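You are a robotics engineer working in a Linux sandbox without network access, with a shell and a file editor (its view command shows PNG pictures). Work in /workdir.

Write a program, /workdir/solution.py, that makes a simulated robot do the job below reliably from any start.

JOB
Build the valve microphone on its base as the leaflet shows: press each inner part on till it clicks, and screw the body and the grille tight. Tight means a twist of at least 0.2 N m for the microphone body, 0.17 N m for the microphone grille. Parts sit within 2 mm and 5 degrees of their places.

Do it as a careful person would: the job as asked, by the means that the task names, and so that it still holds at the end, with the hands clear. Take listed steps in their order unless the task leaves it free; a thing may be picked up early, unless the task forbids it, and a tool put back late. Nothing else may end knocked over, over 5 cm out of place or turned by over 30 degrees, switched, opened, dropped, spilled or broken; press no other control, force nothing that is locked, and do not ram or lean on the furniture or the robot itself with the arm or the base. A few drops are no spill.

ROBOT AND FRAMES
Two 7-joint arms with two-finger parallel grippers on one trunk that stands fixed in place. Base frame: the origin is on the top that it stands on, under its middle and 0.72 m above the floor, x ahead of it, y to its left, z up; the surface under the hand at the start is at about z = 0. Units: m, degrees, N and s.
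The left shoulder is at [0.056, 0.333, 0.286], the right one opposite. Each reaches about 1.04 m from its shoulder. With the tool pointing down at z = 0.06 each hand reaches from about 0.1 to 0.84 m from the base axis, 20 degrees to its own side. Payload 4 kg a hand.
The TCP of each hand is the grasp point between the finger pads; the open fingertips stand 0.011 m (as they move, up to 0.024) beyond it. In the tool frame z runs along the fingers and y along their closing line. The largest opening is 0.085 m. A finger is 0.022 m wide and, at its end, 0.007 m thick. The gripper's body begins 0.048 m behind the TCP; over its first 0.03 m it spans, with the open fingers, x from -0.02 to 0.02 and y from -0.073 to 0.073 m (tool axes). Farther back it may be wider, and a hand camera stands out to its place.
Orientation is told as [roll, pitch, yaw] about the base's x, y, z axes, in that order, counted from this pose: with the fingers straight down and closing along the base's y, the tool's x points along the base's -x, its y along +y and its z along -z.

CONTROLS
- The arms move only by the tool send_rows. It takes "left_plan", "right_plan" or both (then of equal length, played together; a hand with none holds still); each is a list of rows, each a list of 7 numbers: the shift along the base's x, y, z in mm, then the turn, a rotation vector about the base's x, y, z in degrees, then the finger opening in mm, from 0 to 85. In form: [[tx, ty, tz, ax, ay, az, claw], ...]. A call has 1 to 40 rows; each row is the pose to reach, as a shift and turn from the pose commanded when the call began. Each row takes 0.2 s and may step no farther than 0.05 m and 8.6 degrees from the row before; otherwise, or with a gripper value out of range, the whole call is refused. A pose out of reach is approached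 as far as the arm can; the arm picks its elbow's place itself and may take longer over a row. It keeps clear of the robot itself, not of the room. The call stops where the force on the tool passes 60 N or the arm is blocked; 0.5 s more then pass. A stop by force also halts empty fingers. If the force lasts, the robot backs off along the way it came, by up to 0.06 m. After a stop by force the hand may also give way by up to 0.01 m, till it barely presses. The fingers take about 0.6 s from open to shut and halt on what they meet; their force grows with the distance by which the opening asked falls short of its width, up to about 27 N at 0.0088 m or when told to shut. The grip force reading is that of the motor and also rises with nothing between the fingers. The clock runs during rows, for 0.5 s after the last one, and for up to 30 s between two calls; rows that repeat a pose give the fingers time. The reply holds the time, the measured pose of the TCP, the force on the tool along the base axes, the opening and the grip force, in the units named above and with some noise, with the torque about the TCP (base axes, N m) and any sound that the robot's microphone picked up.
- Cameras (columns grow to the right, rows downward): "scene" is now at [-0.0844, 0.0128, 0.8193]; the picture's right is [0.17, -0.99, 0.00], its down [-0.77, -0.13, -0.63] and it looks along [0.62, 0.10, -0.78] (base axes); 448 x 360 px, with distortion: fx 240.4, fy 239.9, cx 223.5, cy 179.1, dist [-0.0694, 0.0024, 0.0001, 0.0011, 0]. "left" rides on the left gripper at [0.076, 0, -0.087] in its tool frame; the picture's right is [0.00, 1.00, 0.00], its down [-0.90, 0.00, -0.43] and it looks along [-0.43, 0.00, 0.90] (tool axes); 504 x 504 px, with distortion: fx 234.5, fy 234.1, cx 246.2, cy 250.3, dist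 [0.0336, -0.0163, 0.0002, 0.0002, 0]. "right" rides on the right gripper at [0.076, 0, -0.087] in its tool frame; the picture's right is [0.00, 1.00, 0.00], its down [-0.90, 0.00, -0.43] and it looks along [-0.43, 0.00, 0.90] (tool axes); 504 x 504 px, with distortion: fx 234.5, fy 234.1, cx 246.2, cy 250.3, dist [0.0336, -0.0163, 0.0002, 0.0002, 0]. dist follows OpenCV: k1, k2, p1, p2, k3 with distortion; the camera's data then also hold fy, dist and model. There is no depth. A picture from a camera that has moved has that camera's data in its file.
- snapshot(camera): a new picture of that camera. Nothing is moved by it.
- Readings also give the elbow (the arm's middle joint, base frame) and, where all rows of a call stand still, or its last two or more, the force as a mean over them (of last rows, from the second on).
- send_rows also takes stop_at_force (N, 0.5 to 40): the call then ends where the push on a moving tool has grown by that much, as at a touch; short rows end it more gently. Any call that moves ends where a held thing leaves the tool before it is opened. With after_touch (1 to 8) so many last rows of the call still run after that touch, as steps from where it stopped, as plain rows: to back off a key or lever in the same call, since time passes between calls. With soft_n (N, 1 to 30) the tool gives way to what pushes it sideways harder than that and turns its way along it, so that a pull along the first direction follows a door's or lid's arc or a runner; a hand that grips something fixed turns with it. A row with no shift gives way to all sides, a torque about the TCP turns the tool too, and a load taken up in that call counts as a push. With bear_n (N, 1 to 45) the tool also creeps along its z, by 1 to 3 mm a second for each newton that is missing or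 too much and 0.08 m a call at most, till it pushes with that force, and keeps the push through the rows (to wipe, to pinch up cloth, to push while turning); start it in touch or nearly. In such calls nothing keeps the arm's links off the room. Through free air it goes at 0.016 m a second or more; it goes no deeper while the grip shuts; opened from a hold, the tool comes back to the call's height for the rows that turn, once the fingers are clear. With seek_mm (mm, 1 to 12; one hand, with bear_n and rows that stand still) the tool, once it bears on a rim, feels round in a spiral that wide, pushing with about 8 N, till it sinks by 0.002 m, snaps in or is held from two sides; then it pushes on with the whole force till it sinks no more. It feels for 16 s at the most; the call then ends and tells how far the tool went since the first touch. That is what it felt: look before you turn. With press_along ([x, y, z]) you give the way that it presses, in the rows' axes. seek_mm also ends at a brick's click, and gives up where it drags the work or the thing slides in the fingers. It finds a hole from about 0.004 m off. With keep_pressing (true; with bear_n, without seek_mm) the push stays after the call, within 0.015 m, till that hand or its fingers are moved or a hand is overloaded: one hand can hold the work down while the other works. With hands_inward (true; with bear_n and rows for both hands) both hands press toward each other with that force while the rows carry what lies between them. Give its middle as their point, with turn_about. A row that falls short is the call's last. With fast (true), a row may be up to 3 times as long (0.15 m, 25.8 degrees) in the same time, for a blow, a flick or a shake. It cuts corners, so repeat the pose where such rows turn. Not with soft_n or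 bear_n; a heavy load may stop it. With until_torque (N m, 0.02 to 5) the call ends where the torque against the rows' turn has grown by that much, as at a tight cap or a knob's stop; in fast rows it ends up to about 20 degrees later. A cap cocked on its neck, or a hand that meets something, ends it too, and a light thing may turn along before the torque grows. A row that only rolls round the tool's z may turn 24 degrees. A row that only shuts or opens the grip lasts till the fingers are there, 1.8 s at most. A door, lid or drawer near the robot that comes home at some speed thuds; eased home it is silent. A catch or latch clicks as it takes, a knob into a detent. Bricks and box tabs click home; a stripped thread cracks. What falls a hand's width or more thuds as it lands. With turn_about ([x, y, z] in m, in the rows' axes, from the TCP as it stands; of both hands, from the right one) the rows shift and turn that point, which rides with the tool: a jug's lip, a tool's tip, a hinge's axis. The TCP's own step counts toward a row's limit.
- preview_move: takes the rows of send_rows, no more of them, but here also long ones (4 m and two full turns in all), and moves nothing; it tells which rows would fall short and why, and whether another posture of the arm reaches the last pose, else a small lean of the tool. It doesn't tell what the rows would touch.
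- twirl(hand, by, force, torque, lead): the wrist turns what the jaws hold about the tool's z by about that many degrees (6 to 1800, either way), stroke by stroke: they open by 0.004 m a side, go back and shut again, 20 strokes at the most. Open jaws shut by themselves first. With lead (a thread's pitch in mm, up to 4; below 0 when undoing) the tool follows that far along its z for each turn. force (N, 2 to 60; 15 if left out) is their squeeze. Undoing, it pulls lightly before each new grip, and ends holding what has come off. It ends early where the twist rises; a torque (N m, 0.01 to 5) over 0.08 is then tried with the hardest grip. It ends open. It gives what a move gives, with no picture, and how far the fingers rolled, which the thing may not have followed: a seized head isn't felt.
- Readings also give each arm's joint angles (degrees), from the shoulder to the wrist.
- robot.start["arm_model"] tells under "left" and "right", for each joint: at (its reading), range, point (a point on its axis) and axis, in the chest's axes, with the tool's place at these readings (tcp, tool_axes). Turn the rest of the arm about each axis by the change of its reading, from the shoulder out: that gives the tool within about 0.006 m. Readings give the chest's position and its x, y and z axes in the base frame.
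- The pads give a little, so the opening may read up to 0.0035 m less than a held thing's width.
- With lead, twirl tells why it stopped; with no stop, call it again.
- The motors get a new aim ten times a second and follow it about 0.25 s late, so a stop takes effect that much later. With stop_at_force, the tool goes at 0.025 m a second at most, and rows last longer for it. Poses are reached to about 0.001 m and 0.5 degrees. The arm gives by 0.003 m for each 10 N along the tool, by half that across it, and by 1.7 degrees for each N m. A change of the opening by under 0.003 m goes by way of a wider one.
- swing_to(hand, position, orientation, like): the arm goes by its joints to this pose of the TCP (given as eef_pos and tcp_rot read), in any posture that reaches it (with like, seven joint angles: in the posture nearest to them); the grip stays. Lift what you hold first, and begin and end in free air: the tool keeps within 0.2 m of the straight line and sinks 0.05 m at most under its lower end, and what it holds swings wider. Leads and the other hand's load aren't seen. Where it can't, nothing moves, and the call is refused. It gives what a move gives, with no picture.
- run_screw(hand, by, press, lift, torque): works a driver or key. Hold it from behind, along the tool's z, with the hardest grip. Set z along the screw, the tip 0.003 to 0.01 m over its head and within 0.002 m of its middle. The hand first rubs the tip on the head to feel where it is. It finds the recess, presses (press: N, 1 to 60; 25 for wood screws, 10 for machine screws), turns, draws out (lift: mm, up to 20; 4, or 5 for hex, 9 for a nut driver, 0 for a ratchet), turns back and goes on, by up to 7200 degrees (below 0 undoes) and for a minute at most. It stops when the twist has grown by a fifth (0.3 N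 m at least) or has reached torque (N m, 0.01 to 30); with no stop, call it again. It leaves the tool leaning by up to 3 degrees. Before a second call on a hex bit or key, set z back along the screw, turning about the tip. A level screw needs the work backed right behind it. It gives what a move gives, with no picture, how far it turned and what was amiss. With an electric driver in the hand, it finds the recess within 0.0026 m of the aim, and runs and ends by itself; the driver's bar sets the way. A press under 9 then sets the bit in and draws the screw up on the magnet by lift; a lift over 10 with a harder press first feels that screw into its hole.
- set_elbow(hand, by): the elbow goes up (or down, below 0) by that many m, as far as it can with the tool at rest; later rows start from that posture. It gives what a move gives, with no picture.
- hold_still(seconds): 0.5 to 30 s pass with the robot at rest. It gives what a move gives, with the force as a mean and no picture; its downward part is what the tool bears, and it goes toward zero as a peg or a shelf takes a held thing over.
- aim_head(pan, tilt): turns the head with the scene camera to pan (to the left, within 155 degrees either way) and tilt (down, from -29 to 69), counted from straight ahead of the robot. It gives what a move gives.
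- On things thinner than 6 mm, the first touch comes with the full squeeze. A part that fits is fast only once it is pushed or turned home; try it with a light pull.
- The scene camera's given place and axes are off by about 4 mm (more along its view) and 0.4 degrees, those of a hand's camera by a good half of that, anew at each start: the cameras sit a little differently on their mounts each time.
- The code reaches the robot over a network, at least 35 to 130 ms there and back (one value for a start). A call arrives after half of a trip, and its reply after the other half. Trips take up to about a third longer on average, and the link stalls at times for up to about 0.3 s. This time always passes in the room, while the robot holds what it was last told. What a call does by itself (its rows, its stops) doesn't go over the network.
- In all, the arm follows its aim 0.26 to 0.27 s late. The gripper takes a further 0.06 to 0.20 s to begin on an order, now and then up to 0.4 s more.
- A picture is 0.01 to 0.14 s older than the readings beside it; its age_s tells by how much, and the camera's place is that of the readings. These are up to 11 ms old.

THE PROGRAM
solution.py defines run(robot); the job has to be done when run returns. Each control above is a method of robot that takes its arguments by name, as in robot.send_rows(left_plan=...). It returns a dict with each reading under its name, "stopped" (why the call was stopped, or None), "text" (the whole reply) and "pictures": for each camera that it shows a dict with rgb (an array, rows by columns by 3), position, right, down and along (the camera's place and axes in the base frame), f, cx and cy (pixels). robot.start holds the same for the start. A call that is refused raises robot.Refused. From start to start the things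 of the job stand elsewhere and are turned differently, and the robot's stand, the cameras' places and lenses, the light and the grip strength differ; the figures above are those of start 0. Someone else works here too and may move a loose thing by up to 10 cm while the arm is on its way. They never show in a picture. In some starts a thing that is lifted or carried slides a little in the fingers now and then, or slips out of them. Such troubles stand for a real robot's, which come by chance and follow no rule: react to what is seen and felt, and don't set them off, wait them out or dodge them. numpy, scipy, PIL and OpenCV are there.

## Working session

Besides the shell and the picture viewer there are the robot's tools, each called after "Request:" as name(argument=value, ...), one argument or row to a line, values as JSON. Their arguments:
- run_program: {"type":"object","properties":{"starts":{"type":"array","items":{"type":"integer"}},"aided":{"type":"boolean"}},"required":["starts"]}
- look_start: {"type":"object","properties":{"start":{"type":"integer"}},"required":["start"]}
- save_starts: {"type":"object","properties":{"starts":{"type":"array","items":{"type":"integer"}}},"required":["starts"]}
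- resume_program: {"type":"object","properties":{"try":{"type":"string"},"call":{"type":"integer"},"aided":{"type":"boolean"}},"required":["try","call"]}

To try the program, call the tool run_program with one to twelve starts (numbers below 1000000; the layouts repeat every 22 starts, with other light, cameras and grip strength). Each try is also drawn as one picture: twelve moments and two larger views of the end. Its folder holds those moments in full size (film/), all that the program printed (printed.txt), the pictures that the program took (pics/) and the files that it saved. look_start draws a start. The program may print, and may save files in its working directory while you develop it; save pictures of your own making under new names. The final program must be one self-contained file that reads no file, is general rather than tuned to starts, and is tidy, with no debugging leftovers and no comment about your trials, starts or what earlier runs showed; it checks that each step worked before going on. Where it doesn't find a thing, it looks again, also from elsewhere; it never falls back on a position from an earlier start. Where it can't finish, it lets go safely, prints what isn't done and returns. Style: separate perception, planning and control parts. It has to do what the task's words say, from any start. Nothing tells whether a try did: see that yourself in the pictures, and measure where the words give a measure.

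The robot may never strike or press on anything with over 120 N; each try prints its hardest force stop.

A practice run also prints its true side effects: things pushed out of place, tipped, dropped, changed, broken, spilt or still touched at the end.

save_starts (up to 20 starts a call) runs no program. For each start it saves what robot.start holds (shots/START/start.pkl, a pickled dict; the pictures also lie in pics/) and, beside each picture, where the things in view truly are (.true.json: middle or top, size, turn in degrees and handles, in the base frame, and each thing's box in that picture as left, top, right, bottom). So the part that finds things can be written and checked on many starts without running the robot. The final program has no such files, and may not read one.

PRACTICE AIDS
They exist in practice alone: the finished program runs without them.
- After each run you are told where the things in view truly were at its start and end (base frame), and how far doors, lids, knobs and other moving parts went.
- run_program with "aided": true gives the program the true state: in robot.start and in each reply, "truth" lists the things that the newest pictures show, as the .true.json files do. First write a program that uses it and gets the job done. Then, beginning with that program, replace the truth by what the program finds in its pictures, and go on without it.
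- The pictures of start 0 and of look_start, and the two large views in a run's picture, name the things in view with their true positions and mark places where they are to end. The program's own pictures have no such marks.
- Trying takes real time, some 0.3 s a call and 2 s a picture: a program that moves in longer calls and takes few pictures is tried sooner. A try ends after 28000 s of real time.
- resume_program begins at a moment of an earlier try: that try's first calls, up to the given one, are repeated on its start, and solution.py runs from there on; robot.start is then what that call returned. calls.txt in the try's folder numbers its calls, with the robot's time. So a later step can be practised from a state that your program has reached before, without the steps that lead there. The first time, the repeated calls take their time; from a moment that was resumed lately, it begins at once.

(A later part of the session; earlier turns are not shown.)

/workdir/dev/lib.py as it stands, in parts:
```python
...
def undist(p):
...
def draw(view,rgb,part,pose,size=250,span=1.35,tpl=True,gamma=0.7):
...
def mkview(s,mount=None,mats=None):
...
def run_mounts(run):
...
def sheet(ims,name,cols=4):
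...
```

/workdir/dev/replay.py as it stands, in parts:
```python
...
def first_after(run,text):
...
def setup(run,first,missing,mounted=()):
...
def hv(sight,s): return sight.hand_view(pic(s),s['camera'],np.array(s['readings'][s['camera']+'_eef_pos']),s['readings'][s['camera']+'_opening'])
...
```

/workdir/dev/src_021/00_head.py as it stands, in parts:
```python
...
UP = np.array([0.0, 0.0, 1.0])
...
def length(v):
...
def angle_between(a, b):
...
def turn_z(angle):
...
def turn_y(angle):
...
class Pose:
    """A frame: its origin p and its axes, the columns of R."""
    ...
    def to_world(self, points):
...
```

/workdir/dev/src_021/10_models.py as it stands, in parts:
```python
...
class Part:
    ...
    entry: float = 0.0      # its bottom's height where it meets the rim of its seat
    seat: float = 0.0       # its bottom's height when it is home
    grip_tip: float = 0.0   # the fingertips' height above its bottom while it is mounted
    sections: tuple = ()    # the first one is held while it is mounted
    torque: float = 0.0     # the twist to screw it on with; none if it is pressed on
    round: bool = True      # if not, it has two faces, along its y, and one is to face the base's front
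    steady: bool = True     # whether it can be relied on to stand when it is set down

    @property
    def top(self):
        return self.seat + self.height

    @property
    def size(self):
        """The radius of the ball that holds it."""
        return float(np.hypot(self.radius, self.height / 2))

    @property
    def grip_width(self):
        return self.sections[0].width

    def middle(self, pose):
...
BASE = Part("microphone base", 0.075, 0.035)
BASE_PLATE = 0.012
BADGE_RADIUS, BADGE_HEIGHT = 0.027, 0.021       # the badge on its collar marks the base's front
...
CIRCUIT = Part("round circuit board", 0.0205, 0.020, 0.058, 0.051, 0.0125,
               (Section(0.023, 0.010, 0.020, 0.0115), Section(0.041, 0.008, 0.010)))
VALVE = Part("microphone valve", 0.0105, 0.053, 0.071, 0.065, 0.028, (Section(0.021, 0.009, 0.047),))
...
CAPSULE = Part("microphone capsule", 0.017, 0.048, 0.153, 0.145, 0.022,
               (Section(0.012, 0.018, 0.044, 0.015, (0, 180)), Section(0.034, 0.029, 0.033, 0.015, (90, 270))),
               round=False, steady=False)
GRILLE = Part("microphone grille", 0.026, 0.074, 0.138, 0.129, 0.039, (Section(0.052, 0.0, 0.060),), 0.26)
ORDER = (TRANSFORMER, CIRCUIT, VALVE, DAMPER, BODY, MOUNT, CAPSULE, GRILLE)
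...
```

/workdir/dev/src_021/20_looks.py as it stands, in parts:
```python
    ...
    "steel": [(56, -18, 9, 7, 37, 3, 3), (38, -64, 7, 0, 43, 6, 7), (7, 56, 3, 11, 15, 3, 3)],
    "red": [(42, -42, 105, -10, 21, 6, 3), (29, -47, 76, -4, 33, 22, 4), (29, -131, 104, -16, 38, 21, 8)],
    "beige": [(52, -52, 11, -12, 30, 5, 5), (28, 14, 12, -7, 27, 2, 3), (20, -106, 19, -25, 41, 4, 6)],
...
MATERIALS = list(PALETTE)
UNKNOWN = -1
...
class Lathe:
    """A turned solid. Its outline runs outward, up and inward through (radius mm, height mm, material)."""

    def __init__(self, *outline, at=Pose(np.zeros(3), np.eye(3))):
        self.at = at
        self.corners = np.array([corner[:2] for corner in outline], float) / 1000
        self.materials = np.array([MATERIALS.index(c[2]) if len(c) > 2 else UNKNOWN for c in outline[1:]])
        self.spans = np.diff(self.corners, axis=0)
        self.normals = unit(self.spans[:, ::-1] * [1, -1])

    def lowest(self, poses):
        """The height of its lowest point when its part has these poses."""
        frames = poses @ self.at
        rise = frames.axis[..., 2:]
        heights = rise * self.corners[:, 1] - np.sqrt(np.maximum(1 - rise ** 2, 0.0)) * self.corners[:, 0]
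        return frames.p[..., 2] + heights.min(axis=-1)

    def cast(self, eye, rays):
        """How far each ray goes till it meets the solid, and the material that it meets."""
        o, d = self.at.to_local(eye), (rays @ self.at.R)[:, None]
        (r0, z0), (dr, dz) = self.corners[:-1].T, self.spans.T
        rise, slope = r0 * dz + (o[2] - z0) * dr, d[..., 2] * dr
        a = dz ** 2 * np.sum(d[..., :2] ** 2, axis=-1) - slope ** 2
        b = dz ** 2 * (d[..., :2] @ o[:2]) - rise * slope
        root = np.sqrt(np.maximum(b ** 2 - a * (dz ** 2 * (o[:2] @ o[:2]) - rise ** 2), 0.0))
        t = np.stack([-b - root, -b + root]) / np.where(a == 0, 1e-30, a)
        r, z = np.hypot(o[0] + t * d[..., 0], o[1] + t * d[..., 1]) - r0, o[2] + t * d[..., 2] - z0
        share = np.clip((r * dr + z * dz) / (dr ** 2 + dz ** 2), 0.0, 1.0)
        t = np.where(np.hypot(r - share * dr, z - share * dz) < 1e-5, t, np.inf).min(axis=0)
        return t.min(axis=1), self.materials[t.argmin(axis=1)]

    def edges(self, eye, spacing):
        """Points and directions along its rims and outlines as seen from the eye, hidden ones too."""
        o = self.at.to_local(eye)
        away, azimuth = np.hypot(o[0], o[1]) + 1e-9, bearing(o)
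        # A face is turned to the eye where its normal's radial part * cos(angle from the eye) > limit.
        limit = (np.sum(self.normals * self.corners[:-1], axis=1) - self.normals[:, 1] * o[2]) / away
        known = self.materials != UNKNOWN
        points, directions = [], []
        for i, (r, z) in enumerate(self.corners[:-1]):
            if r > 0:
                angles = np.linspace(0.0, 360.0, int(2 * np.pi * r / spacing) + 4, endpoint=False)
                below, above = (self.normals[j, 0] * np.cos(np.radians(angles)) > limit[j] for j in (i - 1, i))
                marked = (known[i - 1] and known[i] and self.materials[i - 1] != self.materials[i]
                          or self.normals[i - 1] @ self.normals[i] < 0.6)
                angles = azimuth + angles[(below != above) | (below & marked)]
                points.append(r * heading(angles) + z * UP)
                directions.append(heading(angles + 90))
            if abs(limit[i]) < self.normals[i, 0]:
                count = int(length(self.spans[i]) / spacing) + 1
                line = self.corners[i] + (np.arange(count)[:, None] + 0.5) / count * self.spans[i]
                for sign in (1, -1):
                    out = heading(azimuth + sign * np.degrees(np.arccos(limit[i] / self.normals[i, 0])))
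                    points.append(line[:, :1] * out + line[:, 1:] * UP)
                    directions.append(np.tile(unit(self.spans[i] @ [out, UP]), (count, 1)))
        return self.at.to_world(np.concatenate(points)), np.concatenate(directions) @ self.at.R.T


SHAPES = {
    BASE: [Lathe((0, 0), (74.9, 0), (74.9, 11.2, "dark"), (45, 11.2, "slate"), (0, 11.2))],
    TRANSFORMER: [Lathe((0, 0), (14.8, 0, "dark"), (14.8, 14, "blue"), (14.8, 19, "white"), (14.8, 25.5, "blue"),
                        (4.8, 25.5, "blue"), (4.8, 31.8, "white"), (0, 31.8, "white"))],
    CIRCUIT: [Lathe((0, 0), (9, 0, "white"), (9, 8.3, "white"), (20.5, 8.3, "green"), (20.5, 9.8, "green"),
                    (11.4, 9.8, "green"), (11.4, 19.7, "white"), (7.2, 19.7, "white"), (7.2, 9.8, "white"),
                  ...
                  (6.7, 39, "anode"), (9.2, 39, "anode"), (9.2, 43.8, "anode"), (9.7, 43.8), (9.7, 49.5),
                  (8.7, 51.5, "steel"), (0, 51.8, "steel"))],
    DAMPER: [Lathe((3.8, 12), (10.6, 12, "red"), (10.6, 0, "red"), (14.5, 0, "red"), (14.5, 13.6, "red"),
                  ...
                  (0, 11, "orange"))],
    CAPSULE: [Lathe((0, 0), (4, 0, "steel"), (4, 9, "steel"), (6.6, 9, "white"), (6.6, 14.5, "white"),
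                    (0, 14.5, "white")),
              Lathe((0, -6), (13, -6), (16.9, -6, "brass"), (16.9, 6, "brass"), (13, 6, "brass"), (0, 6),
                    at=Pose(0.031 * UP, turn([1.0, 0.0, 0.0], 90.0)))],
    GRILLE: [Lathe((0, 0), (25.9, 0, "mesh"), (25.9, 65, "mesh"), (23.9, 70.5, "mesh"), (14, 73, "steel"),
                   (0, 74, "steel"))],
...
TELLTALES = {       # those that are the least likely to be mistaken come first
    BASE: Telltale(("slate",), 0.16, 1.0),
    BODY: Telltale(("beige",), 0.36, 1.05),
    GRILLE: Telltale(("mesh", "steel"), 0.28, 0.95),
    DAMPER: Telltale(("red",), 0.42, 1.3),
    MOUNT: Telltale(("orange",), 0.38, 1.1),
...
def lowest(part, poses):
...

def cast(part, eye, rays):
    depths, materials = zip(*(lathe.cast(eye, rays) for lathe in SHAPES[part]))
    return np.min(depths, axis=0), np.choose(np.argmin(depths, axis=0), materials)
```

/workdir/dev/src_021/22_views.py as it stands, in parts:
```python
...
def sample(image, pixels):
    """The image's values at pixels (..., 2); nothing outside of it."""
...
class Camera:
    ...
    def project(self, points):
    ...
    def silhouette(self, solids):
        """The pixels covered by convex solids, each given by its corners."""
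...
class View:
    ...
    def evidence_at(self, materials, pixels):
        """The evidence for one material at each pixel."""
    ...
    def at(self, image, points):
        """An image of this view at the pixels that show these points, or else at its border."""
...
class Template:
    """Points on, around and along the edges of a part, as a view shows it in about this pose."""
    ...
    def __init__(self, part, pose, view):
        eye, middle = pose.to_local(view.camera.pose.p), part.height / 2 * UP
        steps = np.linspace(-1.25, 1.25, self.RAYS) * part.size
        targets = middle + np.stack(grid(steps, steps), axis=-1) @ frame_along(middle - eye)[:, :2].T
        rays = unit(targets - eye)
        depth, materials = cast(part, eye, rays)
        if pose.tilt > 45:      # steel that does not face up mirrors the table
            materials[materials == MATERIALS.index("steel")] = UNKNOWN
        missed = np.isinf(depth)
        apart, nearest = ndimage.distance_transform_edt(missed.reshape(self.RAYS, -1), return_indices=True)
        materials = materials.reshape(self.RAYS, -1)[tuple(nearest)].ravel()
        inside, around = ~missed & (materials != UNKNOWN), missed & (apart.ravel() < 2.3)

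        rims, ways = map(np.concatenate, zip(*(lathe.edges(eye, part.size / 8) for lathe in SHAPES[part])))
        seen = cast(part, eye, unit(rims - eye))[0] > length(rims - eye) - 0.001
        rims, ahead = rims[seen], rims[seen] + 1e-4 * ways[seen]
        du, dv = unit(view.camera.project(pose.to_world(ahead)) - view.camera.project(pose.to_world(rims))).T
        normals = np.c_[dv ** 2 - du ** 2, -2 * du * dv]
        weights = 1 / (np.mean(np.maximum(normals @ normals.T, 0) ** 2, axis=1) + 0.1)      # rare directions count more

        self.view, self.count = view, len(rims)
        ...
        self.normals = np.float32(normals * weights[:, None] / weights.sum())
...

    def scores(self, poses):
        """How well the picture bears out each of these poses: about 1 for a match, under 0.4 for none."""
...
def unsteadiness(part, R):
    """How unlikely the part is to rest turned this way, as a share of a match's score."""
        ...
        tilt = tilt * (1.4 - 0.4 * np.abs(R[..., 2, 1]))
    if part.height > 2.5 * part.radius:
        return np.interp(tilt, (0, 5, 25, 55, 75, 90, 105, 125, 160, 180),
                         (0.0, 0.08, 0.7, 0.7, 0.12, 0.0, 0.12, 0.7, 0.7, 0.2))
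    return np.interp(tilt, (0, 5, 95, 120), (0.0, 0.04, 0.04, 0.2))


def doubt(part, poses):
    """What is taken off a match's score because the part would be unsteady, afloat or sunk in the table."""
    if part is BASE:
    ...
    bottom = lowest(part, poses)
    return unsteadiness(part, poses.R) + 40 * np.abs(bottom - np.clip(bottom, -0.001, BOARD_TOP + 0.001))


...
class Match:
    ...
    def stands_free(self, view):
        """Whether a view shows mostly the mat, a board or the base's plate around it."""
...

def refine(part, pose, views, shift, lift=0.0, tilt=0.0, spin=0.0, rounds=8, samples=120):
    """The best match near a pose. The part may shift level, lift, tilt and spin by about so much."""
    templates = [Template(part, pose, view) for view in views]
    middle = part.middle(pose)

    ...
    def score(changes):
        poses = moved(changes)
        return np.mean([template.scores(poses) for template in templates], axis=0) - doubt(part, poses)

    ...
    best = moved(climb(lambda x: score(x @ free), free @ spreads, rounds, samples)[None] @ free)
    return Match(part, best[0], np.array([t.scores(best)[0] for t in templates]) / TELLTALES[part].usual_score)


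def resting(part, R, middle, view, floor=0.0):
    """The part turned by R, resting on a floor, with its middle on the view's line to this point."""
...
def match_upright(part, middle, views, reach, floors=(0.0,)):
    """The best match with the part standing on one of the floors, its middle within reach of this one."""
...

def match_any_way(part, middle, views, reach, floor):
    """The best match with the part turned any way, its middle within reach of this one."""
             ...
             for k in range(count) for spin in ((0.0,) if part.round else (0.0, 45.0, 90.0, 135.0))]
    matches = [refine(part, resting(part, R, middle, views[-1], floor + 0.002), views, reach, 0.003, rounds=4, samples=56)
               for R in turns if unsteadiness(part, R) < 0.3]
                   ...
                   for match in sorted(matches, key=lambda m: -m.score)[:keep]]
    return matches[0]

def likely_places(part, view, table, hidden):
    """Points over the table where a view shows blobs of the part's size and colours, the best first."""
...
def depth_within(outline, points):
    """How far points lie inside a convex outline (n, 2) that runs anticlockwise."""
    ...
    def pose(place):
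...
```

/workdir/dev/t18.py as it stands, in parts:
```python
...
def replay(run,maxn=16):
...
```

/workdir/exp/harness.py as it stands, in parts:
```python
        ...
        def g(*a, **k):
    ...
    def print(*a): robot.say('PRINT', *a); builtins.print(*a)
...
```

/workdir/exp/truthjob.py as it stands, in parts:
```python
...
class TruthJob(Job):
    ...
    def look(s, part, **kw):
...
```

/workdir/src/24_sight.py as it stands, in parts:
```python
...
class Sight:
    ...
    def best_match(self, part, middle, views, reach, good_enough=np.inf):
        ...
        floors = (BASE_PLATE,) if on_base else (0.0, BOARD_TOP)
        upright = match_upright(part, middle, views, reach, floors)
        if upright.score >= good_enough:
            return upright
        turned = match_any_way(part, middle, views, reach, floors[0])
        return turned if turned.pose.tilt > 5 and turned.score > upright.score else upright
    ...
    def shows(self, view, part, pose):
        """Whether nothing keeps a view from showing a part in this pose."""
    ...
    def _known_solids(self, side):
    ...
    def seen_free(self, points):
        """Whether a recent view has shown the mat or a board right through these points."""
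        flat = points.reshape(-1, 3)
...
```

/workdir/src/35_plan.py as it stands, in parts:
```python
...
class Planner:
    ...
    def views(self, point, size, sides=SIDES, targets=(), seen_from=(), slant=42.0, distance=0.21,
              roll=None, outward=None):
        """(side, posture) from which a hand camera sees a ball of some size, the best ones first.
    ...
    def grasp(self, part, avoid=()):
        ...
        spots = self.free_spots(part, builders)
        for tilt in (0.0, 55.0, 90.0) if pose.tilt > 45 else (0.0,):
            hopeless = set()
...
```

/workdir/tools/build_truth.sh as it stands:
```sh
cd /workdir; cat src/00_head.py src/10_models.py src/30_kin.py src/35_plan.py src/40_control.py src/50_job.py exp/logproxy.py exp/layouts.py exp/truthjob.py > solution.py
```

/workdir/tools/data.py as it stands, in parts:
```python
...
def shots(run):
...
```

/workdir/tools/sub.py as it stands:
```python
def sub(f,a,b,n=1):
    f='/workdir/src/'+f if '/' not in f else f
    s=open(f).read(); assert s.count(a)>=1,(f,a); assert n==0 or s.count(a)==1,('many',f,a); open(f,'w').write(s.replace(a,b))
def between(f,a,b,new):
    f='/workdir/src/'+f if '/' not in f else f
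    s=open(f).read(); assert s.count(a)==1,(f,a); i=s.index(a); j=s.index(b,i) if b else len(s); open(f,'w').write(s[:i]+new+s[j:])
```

View /workdir/view/g162.png

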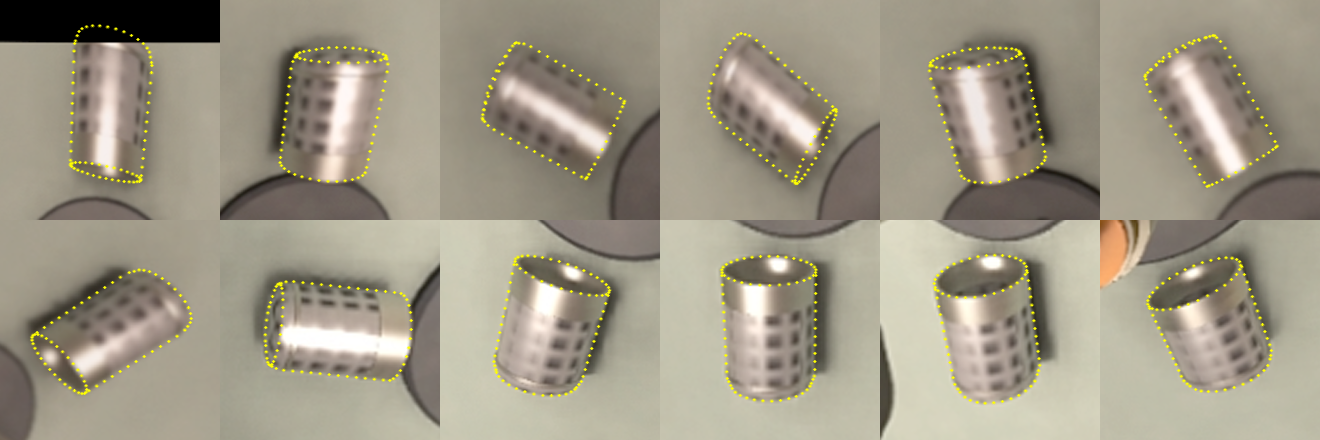

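```bash
cd /workdir && cat > /tmp/e2.py <<'EOF'
exec(open('/workdir/tools/sub.py').read())
sub('20_looks.py','''    "red": [(42,''','''    "nickel": [(100, -18, 7, -1, 36, 3, 3)],
    "red": [(42,''')
between('20_looks.py','''    """A turned solid. Its outline''','''        self.spans =''','''    """A turned solid. Its outline runs outward, up and inward through (radius mm, height mm, material).

    A shiny face has a second material, or None: what it looks like while the part lies.
    """

    def __init__(self, *outline, at=Pose(np.zeros(3), np.eye(3))):
        self.at = at
        self.corners = np.array([corner[:2] for corner in outline], float) / 1000
        looks = [[UNKNOWN if name is None else MATERIALS.index(name) for name in corner[2:] or [None]]
                 for corner in outline[1:]]
        self.materials = {lying: np.array([look[-1 if lying else 0] for look in looks]) for lying in (False, True)}
''')
sub('20_looks.py','''    def cast(self, eye, rays):''','''    def cast(self, eye, rays, lying):''')
sub('20_looks.py','self.materials[t.argmin(axis=1)]','self.materials[lying][t.argmin(axis=1)]')
sub('20_looks.py','def edges(self, eye, spacing):','def edges(self, eye, spacing, lying):')
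sub('20_looks.py','''        known = self.materials != UNKNOWN
''','''        materials = self.materials[lying]
''')
sub('20_looks.py','''                marked = (known[i - 1] and known[i] and self.materials[i - 1] != self.materials[i]
                          or self.normals[i - 1] @ self.normals[i] < 0.6)''','''                marked = (UNKNOWN != materials[i - 1] != materials[i] != UNKNOWN
                          or self.normals[i - 1] @ self.normals[i] < 0.6)''')
sub('20_looks.py','''(8.7, 51.5, "steel"), (0, 51.8, "steel"))],''','''(8.7, 51.5, "steel", None), (0, 51.8, "steel", None))],''')
sub('20_looks.py','''(4, 0, "steel"), (4, 9, "steel"), (6.6, 9, "white"), (6.6, 14.5, "white"),
                    (0, 14.5, "white")),''','''(4, 0, "steel", None), (4, 9, "steel", None), (6.6, 9, "white"),
                    (6.6, 14.5, "white"), (0, 14.5, "white")),''')
between('20_looks.py','''    GRILLE: [Lathe(''','''}
''','''    GRILLE: [Lathe((0, 0), (25.9, 0, "mesh", "anode"), (25.9, 19, "mesh", "nickel"), (25.9, 65, "mesh", "steel"),
                   (23.9, 70.5, "mesh", "steel"), (14, 73, "steel"), (0, 74, "steel"))],
''')
sub('20_looks.py','''def cast(part, eye, rays):
    depths, materials = zip(*(lathe.cast(eye, rays) for''','''def cast(part, eye, rays, lying=False):
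    depths, materials = zip(*(lathe.cast(eye, rays, lying) for''')
sub('22_views.py','''        depth, materials = cast(part, eye, rays)
        if pose.tilt > 45:      # steel that does not face up mirrors the table
            materials[materials == MATERIALS.index("steel")] = UNKNOWN
''','''        lying = 45 < pose.tilt < 135
        depth, materials = cast(part, eye, rays, lying)
''')
sub('22_views.py','''        rims, ways = map(np.concatenate, zip(*(lathe.edges(eye, part.size / 8) for lathe in SHAPES[part])))
''','''        edges = [lathe.edges(eye, part.size / 8, lying) for lathe in SHAPES[part]]
        rims, ways = map(np.concatenate, zip(*edges))
''')
sub('20_looks.py','Lathe((0, 0), (14.8, 0, "dark"),','Lathe((0, 0), (14.8, 0, "blue"),')
EOF
python3 /tmp/e2.py; cat > dev/t40.py <<'EOF'
exec(open('/workdir/dev/t38.py').read().split("ims=[]")[0])
poses=[Pose(c-R[:,2]*GRILLE.height/2,R) for R in (turn_z(float(t['yaw']+k))@turn_y(90.) for k in (90,-90))]
for bot,band,top in (('anode',19,'steel'),(None,19,'steel'),('anode',19,None),('anode',17,'steel'),('anode',21,'steel'),('nickel',19,'steel')):
    SHAPES[GRILLE]=[Lathe((0, 0), (25.9, 0, "mesh", bot), (25.9, band, "mesh", "nickel"), (25.9, 65, "mesh", "steel"),(23.9, 70.5, "mesh", "steel"), (14, 73, "steel",top), (0, 74, "steel",top))]
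    r=np.array([[refine(GRILLE,p,[v],0.002,0.001,3).score for p in poses] for s,v in V]); print(bot,band,top,r[:,0],r[:,0]-r[:,1],r.mean(0))
EOF
python3 dev/t40.py
```

```text
{'name': 'microphone grille', 'centre': [0.508, 0.143, 0.026], 'size': [0.052, 0.052, 0.074], 'yaw': -41.0, 'tilt': 90, 'foot_top_z': [-0.008, 0.06]}
12
anode 19 steel [0.68 0.73 0.74 0.68 0.8  0.78 0.79 0.72 0.96 0.92 0.98 1.  ] [ 0.    0.16  0.09 -0.05  0.17  0.02  0.    0.15  0.04  0.07  0.09  0.09] [0.82 0.75]
None 19 steel [0.7  0.73 0.74 0.71 0.8  0.78 0.81 0.72 0.97 0.95 1.   1.03] [ 0.03  0.11  0.09 -0.02  0.13  0.02  0.02  0.11  0.05  0.09  0.1   0.12] [0.83 0.76]
anode 19 None [0.68 0.77 0.74 0.68 0.84 0.79 0.79 0.76 0.96 0.92 0.98 1.  ] [-0.01  0.19  0.08 -0.06  0.21  0.01 -0.    0.19  0.03  0.06  0.08  0.07] [0.83 0.75]
anode 17 steel [0.71 0.75 0.75 0.71 0.82 0.8  0.82 0.74 1.   0.95 1.01 1.05] [ 0.04  0.18  0.1  -0.02  0.19  0.02  0.03  0.16  0.09  0.09  0.13  0.15] [0.84 0.75]
anode 21 steel [0.67 0.72 0.74 0.69 0.77 0.78 0.75 0.68 0.92 0.9  0.95 0.98] [-0.    0.18  0.08 -0.03  0.19  0.   -0.02  0.15  0.    0.04  0.06  0.06] [0.8  0.74]
nickel 19 steel [0.69 0.73 0.74 0.69 0.8  0.78 0.81 0.72 0.96 0.93 0.96 0.98] [ 0.01  0.14  0.09 -0.04  0.15  0.02  0.03  0.14  0.04  0.07  0.06  0.07] [0.82 0.75]
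```

```bash
cd /workdir && sed -i "s/^for bot,band,top in .*/for bot,band,top in ((None,17,None),(None,16,None),(None,15,None),('anode',16,None),(None,18,None)):/" dev/t40.py && python3 dev/t40.py
```

```text
{'name': 'microphone grille', 'centre': [0.508, 0.143, 0.026], 'size': [0.052, 0.052, 0.074], 'yaw': -41.0, 'tilt': 90, 'foot_top_z': [-0.008, 0.06]}
12
None 17 None [0.74 0.78 0.75 0.74 0.87 0.8  0.84 0.78 1.01 0.97 1.03 1.07] [ 0.06  0.17  0.09 -0.    0.2   0.01  0.04  0.17  0.09  0.11  0.13  0.15] [0.87 0.76]
None 16 None [0.73 0.78 0.76 0.76 0.86 0.81 0.84 0.77 1.   0.97 1.02 1.06] [0.04 0.17 0.11 0.01 0.19 0.02 0.02 0.16 0.07 0.09 0.11 0.12] [0.86 0.77]
None 15 None [0.73 0.78 0.76 0.76 0.84 0.8  0.82 0.75 0.99 0.96 1.   1.03] [ 0.04  0.17  0.12  0.01  0.19  0.02 -0.    0.13  0.05  0.08  0.08  0.08] [0.85 0.77]
anode 16 None [0.71 0.78 0.76 0.73 0.86 0.81 0.82 0.77 0.99 0.94 1.01 1.03] [ 0.02  0.22  0.11 -0.02  0.24  0.02  0.    0.19  0.05  0.07  0.1   0.1 ] [0.85 0.76]
None 18 None [0.72 0.78 0.74 0.73 0.86 0.8  0.82 0.78 1.   0.96 1.02 1.06] [ 0.04  0.16  0.08 -0.01  0.19  0.02  0.03  0.17  0.09  0.11  0.12  0.13] [0.86 0.76]
```

```bash
cd /workdir && cat > /tmp/e3.py <<'EOF'
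exec(open('/workdir/tools/sub.py').read())
between('20_looks.py','''    GRILLE: [Lathe(''','''}
''','''    GRILLE: [Lathe((0, 0), (25.9, 0, "mesh", None), (25.9, 17, "mesh", "nickel"), (25.9, 65, "mesh", "steel"),
                   (23.9, 70.5, "mesh", "steel"), (14, 73, "steel", None), (0, 74, "steel", None))],
''')
between('20_looks.py','''    CIRCUIT: [Lathe(''','''    VALVE: [''','''    CIRCUIT: [Lathe((0, 8.3), (5, 8.3), (5, 0, "dark"), (8.5, 0, "dark"), (8.5, 8.3, "dark"), (20.5, 8.3, "green"),
                    (20.5, 9.8, "green"), (11.4, 9.8, "green"), (11.4, 19.7, "white"), (7.2, 19.7, "white"),
                    (7.2, 9.8, "white"), (0, 9.8, "green"))],
''')
EOF
python3 /tmp/e3.py; cat > dev/t41.py <<'EOF'
exec(open('/workdir/dev/replay.py').read())
run='runs/021_start165'; first=first_after(run,'TESTDROP round')
sight,S,T=setup(run,first,[CIRCUIT],ORDER[:1]); w=sight.world; ims=[]; prev=None; n=0
for s in S:
    t=[x for x in s['truth'] if x['name']==CIRCUIT.name]
    if not t or not s['tag'].startswith('look round'): continue
    t=t[0]; c=np.array(t['centre']); v=hv(sight,s)
    if prev is not None and np.allclose(prev[1],c,atol=0.002):
        V=[prev[0],v]; up=match_upright(CIRCUIT,c,V,0.005,(0,BOARD_TOP)); m=match_any_way(CIRCUIT,c,V,0.005,0.0)
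        print(s['call'],'t',t['tilt'],'up %.2f any %.2f'%(up.score,m.score),m.scores,'tilt %.0f err %.1f'%(m.pose.tilt,1000*length(m.middle-c)))
        if len(ims)<6: ims.append(draw(v,undist(pic(s)),CIRCUIT,m.pose,220,1.4))
        n+=1
        if n>7: break
    prev=(v,c)
sheet(ims,'view/c165.png',6)
run='runs/021_start159'; first=first_after(run,'TESTDROP microphone valve')
sight,S,T=setup(run,first,[VALVE],ORDER[:2]); w=sight.world; t=T[VALVE.name]; c=np.array(t['centre']); print(t,w.places[BASE].p)
BOARD_TOP=0.015
for s in S:
    if not any(x['name']==VALVE.name for x in s['truth']): continue
    v=hv(sight,s)
    if length(v.sight(c))>0.5: continue
    r=[refine(VALVE,Pose(c-R[:,2]*VALVE.height/2,R),[v],0.002,0.001,3) for R in (turn_z(float(t['yaw']+k))@turn_y(90.) for k in (90,-90))]
    hidden=v.camera.silhouette(sight._known_solids(v.side)); pl=likely_places(VALVE,v,w.table,hidden)[:4]
    print(s['call'],'d%.2f'%length(v.sight(c)),'shows',sight.shows(v,VALVE,r[0].pose),'scores %.2f %.2f'%(r[0].score,r[1].score),'places',np.round(length((pl-c)[:,:2]),2),'free',r[0].stands_free(v))
    if len(ims)<18 and sight.shows(v,VALVE,r[0].pose): ims.append(draw(v,undist(pic(s)),VALVE,max(r,key=lambda m:m.score).pose,220,1.4))
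sheet(ims,'view/c165.png',6)
EOF
python3 dev/t41.py
```

```text
93 t 180 up 0.56 any 0.66 [0.67 0.75] tilt 19 err 3.1
95 t 180 up 0.68 any 0.77 [0.82 0.79] tilt 15 err 3.6
125 t 180 up 0.78 any 0.87 [0.88 0.87] tilt 0 err 3.3
128 t 180 up 0.76 any 0.90 [0.88 0.93] tilt 0 err 3.6
202 t 180 up 0.76 any 0.88 [0.89 0.87] tilt 0 err 3.6
204 t 180 up 0.76 any 0.89 [0.89 0.91] tilt 1 err 4.3
237 t 180 up 0.71 any 0.85 [0.9  0.79] tilt 0 err 3.4
240 t 180 up 0.79 any 0.89 [0.84 0.94] tilt 0 err 3.1
{'name': 'microphone valve', 'centre': [0.422, 0.086, 0.025], 'size': [0.021, 0.021, 0.053], 'yaw': -79.0, 'tilt': 90, 'foot_top_z': [0.013, 0.038]} [0.47 0.12 0.  ]
169 d0.39 shows True scores 0.33 0.45 places [0.01 0.27 0.11 0.05] free False
171 d0.38 shows False scores 0.63 0.68 places [0.07 0.33 0.14] free False
175 d0.29 shows False scores 0.57 0.76 places [0.08 0.02 0.11 0.25] free True
177 d0.30 shows True scores 0.48 0.55 places [0.   0.43 0.5  0.65] free True
179 d0.47 shows False scores 0.14 0.11 places [0.28 0.5 ] free False
207 d0.34 shows True scores 0.38 0.47 places [0.26 0.01 0.48 0.09] free True
215 d0.41 shows True scores 0.42 0.43 places [0.49 0.26 0.01] free True
217 d0.46 shows True scores 0.49 0.58 places [0.   0.33 0.1 ] free True
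260 d0.38 shows True scores 0.43 0.57 places [0.   0.11] free False
262 d0.29 shows True scores 0.48 0.55 places [0.02 0.04 0.11] free False
264 d0.32 shows True scores 0.63 0.86 places [0.09 0.48 0.02 0.09] free True
266 d0.30 shows True scores 0.56 0.50 places [0.01 0.26 0.05] free False
268 d0.31 shows True scores 0.50 0.64 places [0.01] free False
270 d0.47 shows False scores 0.12 0.11 places [0.27] free False
272 d0.30 shows True scores 0.41 0.52 places [0.36 0.01 0.32] free True
274 d0.44 shows False scores 0.10 0.13 places [0.13 0.33] free False
276 d0.24 shows True scores 0.47 0.58 places [0.07 0.09 0.01 0.42] free True
278 d0.30 shows True scores 0.66 0.94 places [0.02 0.33 0.04 0.11] free True
280 d0.30 shows True scores 0.50 0.53 places [0.   0.43 0.5  0.48] free False
293 d0.40 shows True scores 0.50 0.56 places [0.01 0.32 0.06 0.38] free True
307 d0.31 shows False scores 0.47 0.50 places [0.01 0.26] free True
318 d0.47 shows False scores 0.11 0.08 places [0.27] free False
```

View /workdir/view/c165.png

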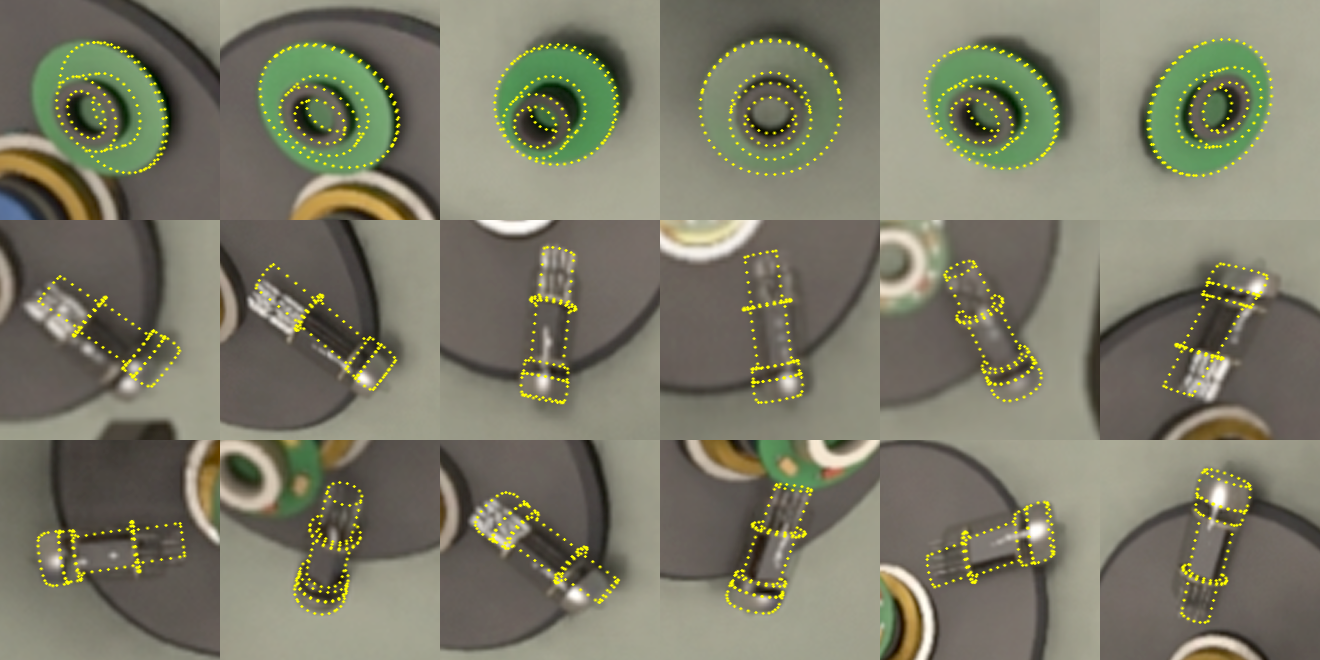

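```bash
cd /workdir && cat > dev/t42.py <<'EOF'
exec(open('/workdir/dev/replay.py').read())
run='runs/021_start165'; first=first_after(run,'TESTDROP round')
sight,S,T=setup(run,first,[CIRCUIT],ORDER[:1]); w=sight.world; ims=[]; n=0; VV=[]
for s in S:
    t=[x for x in s['truth'] if x['name']==CIRCUIT.name]
    if not t or not s['tag'].startswith('look round'): continue
    t=t[0]; c=np.array(t['centre']); v=hv(sight,s); R=turn_y(180.)
    m=refine(CIRCUIT,Pose(c-R[:,2]*0.01,R),[v],0.002); u=refine(CIRCUIT,Pose(c-UP*0.007,np.eye(3)),[v],0.002,0.002)
    tp=Template(CIRCUIT,m.pose,v); k=tp.weights>0; P=tp.points[tp.count:][k]; px=v.camera.project(m.pose.to_world(P)); hub=tp.materials[k]==MATERIALS.index('dark')
    col=np.stack([sample(p,px[None])[0] for p in v.colours],1)[hub]
    print(s['call'],'sl %.0f'%angle_between(v.sight(c),UP),'down raw %.2f up %.2f'%(m.scores[0],u.scores[0]),'hub',np.round(col.mean(0)*100),np.round(col.std(0)*100),[round(float(v.evidence_at(np.full(hub.sum(),MATERIALS.index(q)),px[hub][None]).mean()),2) for q in ('dark','white','green')])
    if len(ims)<12: ims.append(draw(v,undist(pic(s)),CIRCUIT,m.pose,220,1.4))
    n+=1
    if n>13: break
sheet(ims,'view/c165.png',6)
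EOF
python3 dev/t42.py
```

```text
91 sl 33 down raw 1.05 up 0.80 hub [-159.  -15.  -13.] [44. 21. 16.] [0.25, -0.21, -0.13]
93 sl 29 down raw 1.02 up 0.84 hub [-101.   -7.   -7.] [52. 13. 13.] [0.31, 0.11, -0.12]
95 sl 29 down raw 1.04 up 0.84 hub [-102.  -10.   -9.] [48. 18. 16.] [0.15, 0.02, -0.13]
122 sl 34 down raw 1.03 up 0.91 hub [-123.  -22.  -20.] [40. 25. 22.] [-0.06, -0.0, 0.16]
125 sl 40 down raw 1.04 up 0.89 hub [-143.  -17.  -15.] [44. 25. 19.] [0.17, -0.18, -0.06]
128 sl 19 down raw 1.01 up 0.93 hub [-84.   2.  -0.] [32.  4.  4.] [0.19, -0.05, -0.63]
200 sl 33 down raw 1.04 up 0.91 hub [-125.  -14.  -13.] [43. 18. 16.] [0.04, 0.0, 0.06]
202 sl 34 down raw 1.04 up 0.89 hub [-112.  -12.  -11.] [46. 17. 16.] [0.08, 0.04, -0.04]
204 sl 26 down raw 1.13 up 0.93 hub [-102.   -5.   -5.] [40. 14. 12.] [0.45, 0.16, -0.23]
234 sl 34 down raw 1.02 up 0.90 hub [-107.  -12.  -12.] [48. 15. 15.] [-0.01, 0.01, 0.04]
237 sl 40 down raw 1.01 up 0.81 hub [-140.  -18.  -15.] [42. 25. 19.] [0.2, -0.15, -0.05]
240 sl 19 down raw 1.05 up 0.95 hub [-120.   -2.   -3.] [32.  6.  6.] [0.23, 0.06, -0.4]
267 sl 32 down raw 1.04 up 0.90 hub [-107.   -7.   -8.] [57. 16. 15.] [0.12, -0.06, -0.26]
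269 sl 33 down raw 1.09 up 0.88 hub [-131.   -9.   -8.] [53. 17. 16.] [0.37, -0.08, -0.26]
```

View /workdir/view/c165.png

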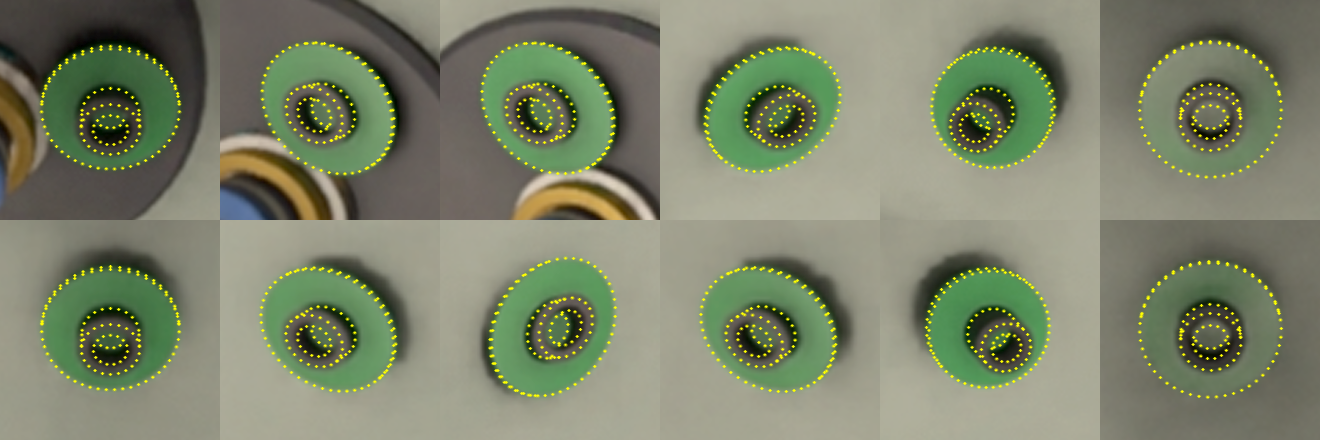

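```bash
cd /workdir && cat > dev/t43.py <<'EOF'
exec(open('/workdir/dev/lib.py').read())
import multiprocessing as mp, collections
def pairs(run):
    M=run_mounts(run); out=[]; S=shots(run); done=set()
    for a,b in zip(S,S[1:]):
        if a['tag']==b['tag'] and a['tag'].startswith('look') and a['tag'][5:] in BYNAME and a['tag'][5:]!=BASE.name:
            n=a['tag'][5:]; ta,tb=a['all_truth'].get(n),b['all_truth'].get(n)
            if ta and tb and any(x['name']==n for x in a['truth']) and any(x['name']==n for x in b['truth']) and ta['centre']==tb['centre'] and (n,tuple(ta['centre'])) not in done:
                done.add((n,tuple(ta['centre']))); out.append((run,M,n,[a,b]))
    return out
def one(g):
    run,M,n,ss=g; part=BYNAME[n]; V=[mkview(s,M[s['camera']]) for s in ss]; t=ss[0]['all_truth'][n]; c=np.array(t['centre'])
    up=match_upright(part,c,V,0.004,(0.0,BOARD_TOP))
    if t['tilt']>3: up=match_any_way(part,c,V,0.004,0.0)
    d=max((refine(part,refine(part,resting(part,turn_y(180.),c,V[1],f),V,0.003,0.002,8).pose,V,0.001,0.001,3) for f in (0,0.009)),key=lambda m:m.score)
    return n,t['tilt'],up.score,d.score+unsteadiness(part,d.pose.R),run[-7:]
if __name__=='__main__':
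    G=[g for r in sorted(glob.glob('runs/018_*')+glob.glob('runs/020_*')+glob.glob('runs/017_*')) for g in pairs(r) if g[2]!=CAPSULE.name and g[2]!=VALVE.name]
    with mp.Pool(2) as P: R=P.map(one,G)
    for p in ORDER:
        r=[x for x in R if x[0]==p.name and x[1]<60]
        if r: print(p.name,len(r),'up',np.percentile([x[2] for x in r],[0,10,50]),'margin',np.sort([x[2]-x[3] for x in r])[:8],np.median([x[2]-x[3] for x in r]))
EOF
time python3 dev/t43.py
```

```text
Traceback (most recent call last):
  File "/workdir/dev/t43.py", line 18, in <module>
    G=[g for r in sorted(glob.glob('runs/018_*')+glob.glob('runs/020_*')+glob.glob('runs/017_*')) for g in pairs(r) if g[2]!=CAPSULE.name and g[2]!=VALVE.name]
                                                                                                           ~~~~~^^^
  File "/workdir/dev/t43.py", line 4, in pairs
    M=run_mounts(run); out=[]; S=shots(run); done=set()
                                 ~~~~~^^^^^
  File "/workdir/tools/data.py", line 3, in shots
    S=pickle.load(open(f'{run}/shots.pkl','rb'))
                  ~~~~^^^^^^^^^^^^^^^^^^^^^^^^^
FileNotFoundError: [Errno 2] No such file or directory: 'runs/017_start106/shots.pkl'

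real	0m1.048s
user	0m0.903s
sys	0m0.084s
```

```bash
cd /workdir && sed -i "s/ for g in pairs(r) if/ if os.path.exists(r+'\/shots.pkl') for g in pairs(r) if/" dev/t43.py && time python3 dev/t43.py
```

```text
output transformer 39 up [0.96 1.   1.11] margin [0.07 0.08 0.08 0.12 0.12 0.13 0.13 0.13] 0.22417876858921426
round circuit board 38 up [0.88 0.96 1.04] margin [0.18 0.24 0.25 0.25 0.25 0.26 0.26 0.27] 0.3044452914993376
valve damper 40 up [0.78 0.9  0.98] margin [0.04 0.08 0.09 0.14 0.14 0.14 0.14 0.16] 0.20566495371802418
microphone body 33 up [0.93 1.   1.08] margin [0.15 0.15 0.16 0.16 0.17 0.21 0.21 0.22] 0.28040301178105953
capsule mount 40 up [0.88 0.95 1.05] margin [0.08 0.09 0.1  0.11 0.11 0.12 0.13 0.14] 0.29040933511691847
microphone grille 30 up [0.93 0.94 1.01] margin [0.41 0.46 0.46 0.51 0.51 0.53 0.55 0.57] 0.6081502669101615
real	2m21.260s
user	4m24.209s
sys	0m7.990s
```

```bash
cd /workdir && python3 dev/t26.py > /tmp/t26a.txt; cat > /tmp/e4.py <<'EOF'
exec(open('/workdir/tools/sub.py').read())
sub('22_views.py','''    if part.height > 2.5 * part.radius:
''','''    if part.tall:
''')
sub('22_views.py','(0.0, 0.04, 0.04, 0.2))','(0.0, 0.04, 0.04, 0.07))')
sub('22_views.py','np.clip(bottom, -0.001, BOARD_TOP + 0.001))','np.clip(bottom, -0.001, BASE_PLATE))')
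sub('10_models.py','BASE_PLATE = 0.012','BASE_PLATE = 0.015')
sub('10_models.py','''    @property
    def grip_width(self):''','''    @property
    def tall(self):
        return self.height > 2.5 * self.radius

    @property
    def grip_width(self):''')
EOF
python3 /tmp/e4.py; python3 dev/t26.py > /tmp/t26b.txt; diff /tmp/t26a.txt /tmp/t26b.txt; wc -l /tmp/t26a.txt; grep -n "BASE_PLATE" src/*.py
```

```text
3c3
< 110/492 t0 up 0.89 any 0.91 t0 e0.6 h-0 | 111/276 t0 up 0.98 any 0.98 t0 e0.7 h0 | 114/325 t0 up 1.13 any 1.14 t0 e0.2 h-0
---
> 110/492 t0 up 0.89 any 0.91 t0 e0.6 h-0 | 111/276 t0 up 0.98 any 0.99 t65 e7.4 h2 | 114/325 t0 up 1.13 any 1.15 t64 e7.6 h0
7c7
< 118/349 t0 up 1.03 any 1.04 t0 e0.5 h-0 | 119/276 t0 up 0.98 any 0.97 t0 e0.1 h0 | 120/280 t0 up 0.96 any 0.96 t0 e0.2 h-0
---
> 118/349 t0 up 1.03 any 1.04 t0 e0.5 h-0 | 119/276 t0 up 0.98 any 0.99 t64 e7.4 h-0 | 120/280 t0 up 0.96 any 0.97 t65 e7.2 h3
12 /tmp/t26a.txt
src/10_models.py:65:BASE_PLATE = 0.015
src/15_robot.py:126:                rods.append((pose.p, pose.p + BASE_PLATE * UP, BASE.radius))
src/22_views.py:192:    return unsteadiness(part, poses.R) + 40 * np.abs(bottom - np.clip(bottom, -0.001, BASE_PLATE))
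src/24_sight.py:91:        floors = (BASE_PLATE,) if on_base else (0.0, BOARD_TOP)
src/50_job.py:72:        return self.view_of(self.world.places[BASE].p + BASE_PLATE * UP, size, targets=(BASE,),
```

```bash
cd /workdir && cat > /tmp/e5.py <<'EOF'
exec(open('/workdir/tools/sub.py').read())
between('22_views.py','def doubt(part, poses):','''    @property
    def middle''','''def doubt(part, poses, floor):
    """What is taken off a match's score because the part would be unsteady, sunk in the table or over the floor."""
    if part is BASE:
        return 0.0
    bottom = lowest(part, poses)
    return unsteadiness(part, poses.R) + 40 * np.abs(bottom - np.clip(bottom, -0.001, floor + 0.001))


@dataclass
class Match:
    part: Part
    pose: Pose
    scores: np.ndarray      # one for each view
    score: float            # their mean, less the doubt

''')
between('22_views.py','def refine(','''    templates = [''','''def refine(part, pose, views, shift, lift=0.0, tilt=0.0, spin=0.0, floor=BASE_PLATE, rounds=8, samples=120):
    """The best match near a pose. The part may shift level, lift, tilt and spin by about so much.

    floor is the height of the highest thing that it may rest on.
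    """
''')
sub('22_views.py','axis=0) - doubt(part, poses)','axis=0) - doubt(part, poses, floor)')
sub('22_views.py','''    return Match(part, best[0], np.array([t.scores(best)[0] for t in templates]) / TELLTALES[part].usual_score)
''','''    scores = np.array([template.scores(best)[0] for template in templates]) / TELLTALES[part].usual_score
    return Match(part, best[0], scores, float(scores.mean() - doubt(part, best[0], floor)))
''')
between('22_views.py','def match_any_way(','''    rings =''','''def match_any_way(part, middle, views, reach, floors):
    """The best match with the part turned any way, its middle within reach of this one."""
''')
between('22_views.py','''    matches = [refine(part, resting(part, R,''','''    return matches[0]''','''    poses = [resting(part, R, middle, views[-1], floors[0] + 0.002) for R in turns if unsteadiness(part, R) < 0.3]
    matches = [refine(part, pose, views, reach, 0.003, floor=max(floors), rounds=4, samples=56) for pose in poses]
    for keep, shift, angle in ((6, 0.003, 12), (3, 0.0015, 6), (1, 0.001, 3)):
        matches = [refine(part, match.pose, views, shift, shift, angle, 1.5 * angle, max(floors))
                   for match in sorted(matches, key=lambda m: -m.score)[:keep]]
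''')
sub('24_sight.py','floors = (BASE_PLATE,) if on_base','floors = (BASE_PLATE, 0.0) if on_base')
sub('24_sight.py','views, reach, floors[0])','views, reach, floors)')
between('24_sight.py','''        """Whether a recent view has shown the mat''',None,'''        """Whether a recent view has shown the mat, a board or the base's plate right through these points."""
        flat = points.reshape(-1, 3)
        free = np.zeros(len(flat), bool)
        for view in self.recent:
            labels = view.at(view.labels, flat)
            for material, height in (("mat", -1.0), ("wood", BOARD_TOP), ("slate", BASE_PLATE)):
                free |= (labels == MATERIALS.index(material)) & (flat[:, 2] > height)
        return (free & (depth_within(self.world.table, flat) > 0)).reshape(points.shape[:-1])
''')
sub('35_plan.py','''        for tilt in (0.0, 55.0, 90.0) if pose.tilt > 45 else (0.0,):''','''        tipping = () if pose.tilt < 45 else (90.0,) if part.tall else (55.0, 70.0, 90.0)
        for tilt in (0.0, *tipping):''')
EOF
python3 /tmp/e5.py; sed -i 's/0.005,0.0)/0.005,(0.0,BOARD_TOP))/' dev/t26.py; python3 dev/t26.py > /tmp/t26b.txt; diff /tmp/t26a.txt /tmp/t26b.txt; cat /tmp/t26b.txt; cat dev/t21.py
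```

```text
100/288 t0 up 0.94 any 1.02 t0 e0.9 h0 | 103/318 t0 up 1.06 any 1.10 t0 e0.4 h-2 | 105/326 t0 up 1.04 any 1.06 t0 e0.6 h-1
107/307 t0 up 1.05 any 1.08 t0 e0.4 h-0 | 108/338 t0 up 1.00 any 1.12 t0 e0.5 h-0 | 109/254 t0 up 1.07 any 1.08 t0 e0.8 h-1
110/492 t0 up 0.89 any 0.91 t0 e0.6 h-0 | 111/276 t0 up 0.98 any 0.98 t0 e0.7 h0 | 114/325 t0 up 1.13 any 1.14 t0 e0.2 h-0
t95/294 t0 up 0.99 any 1.00 t0 e0.5 h-2 | 115/307 t0 up 0.95 any 0.97 t0 e1.4 h-2 | 116/267 t0 up 0.96 any 0.97 t0 e0.5 h-0
116/292 t0 up 1.13 any 1.13 t0 e0.9 h0 | 116/369 t92 up 0.21 any 1.08 t90 e0.7 h3 | 116/412 t92 up 0.27 any 1.08 t92 e0.5 h1
116/457 t92 up 0.27 any 1.03 t92 e0.6 h0 | 116/484 t92 up 0.27 any 1.02 t93 e0.4 h0 | 116/550 t92 up 0.23 any 1.12 t91 e0.3 h-0
118/349 t0 up 1.03 any 1.04 t0 e0.5 h-0 | 119/276 t0 up 0.98 any 0.97 t0 e0.1 h0 | 120/280 t0 up 0.96 any 0.96 t0 e0.2 h-0
120/306 t0 up 1.14 any 1.15 t0 e0.8 h-0 | 121/270 t0 up 0.97 any 1.02 t0 e0.5 h-0 | 123/277 t0 up 0.80 any 0.81 t0 e0.4 h0
124/271 t0 up 1.04 any 1.08 t0 e0.6 h-1 | 126/299 t0 up 1.00 any 1.01 t0 e0.7 h-0 | 134/257 t0 up 1.15 any 1.17 t0 e0.7 h-0
135/376 t0 up 0.99 any 1.03 t0 e0.3 h-1 | 135/460 t92 up 0.25 any 1.17 t90 e0.3 h-2 | 135/549 t92 up 0.18 any 1.20 t91 e0.4 h-1
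135/648 t92 up 0.20 any 1.20 t91 e0.3 h-1 | 135/740 t92 up 0.21 any 1.17 t91 e0.5 h-2 | 135/798 t92 up 0.28 any 1.10 t90 e1.0 h0
135/863 t92 up 0.18 any 1.19 t91 e0.5 h-3
exec(open('/workdir/dev/lib.py').read())
import multiprocessing as mp
def world_of(L):
    T=LAYOUTS[L]; w=World(); w.leaflet=true_leaflet(T)
    for p in ALL:
        if p.name in T:
            pose=true_pose(p,T[p.name])
            if pose.tilt>3: pose=pose.shifted(-lowest(p,pose)*UP)
            w.places[p]=pose
    return w
def one(a):
    L,mode=a; out=[]
    for part in ORDER:
        w=world_of(L)
        if part not in w.places: continue
        for p in ORDER[:ORDER.index(part)]: w.places.pop(p,None); w.mounted.append(p)
        if mode!='own':
            rng=np.random.default_rng(L); R=turn_z(rng.uniform(0,360))@turn_y(float(mode)); c=part.middle(w.places[part])*[1,1,0]
            pose=Pose(c-R[:,2]*part.height/2,R); w.places[part]=pose.shifted(-lowest(part,pose)*UP)
        elif w.places[part].tilt<4: continue
        pl=Planner(w,lambda:{s:PARK for s in SIDES},lambda pts:(pts[...,0]>0.05)&(pts[...,0]<0.95)&(np.abs(pts[...,1])<0.6))
        t0=time.time(); g=pl.grasp(part)
        out.append(f"{part.name.split()[-1][:5]}:"+('NONE' if g is None else f"{g.side[0]} c{g.cost:.0f} s{angle_between(g.hold.axis,-UP):.0f} t{g.tilt:.0f}")+f" {time.time()-t0:.0f}s")
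    return f"L{L} {mode} "+' | '.join(out)
if __name__=='__main__':
    with mp.Pool(2) as P:
        for r in P.imap(one,[(L,m) for m in sys.argv[1].split(',') for L in range(0,22,int(sys.argv[2]))]):
            if ':' in r: print(r,flush=True)
```

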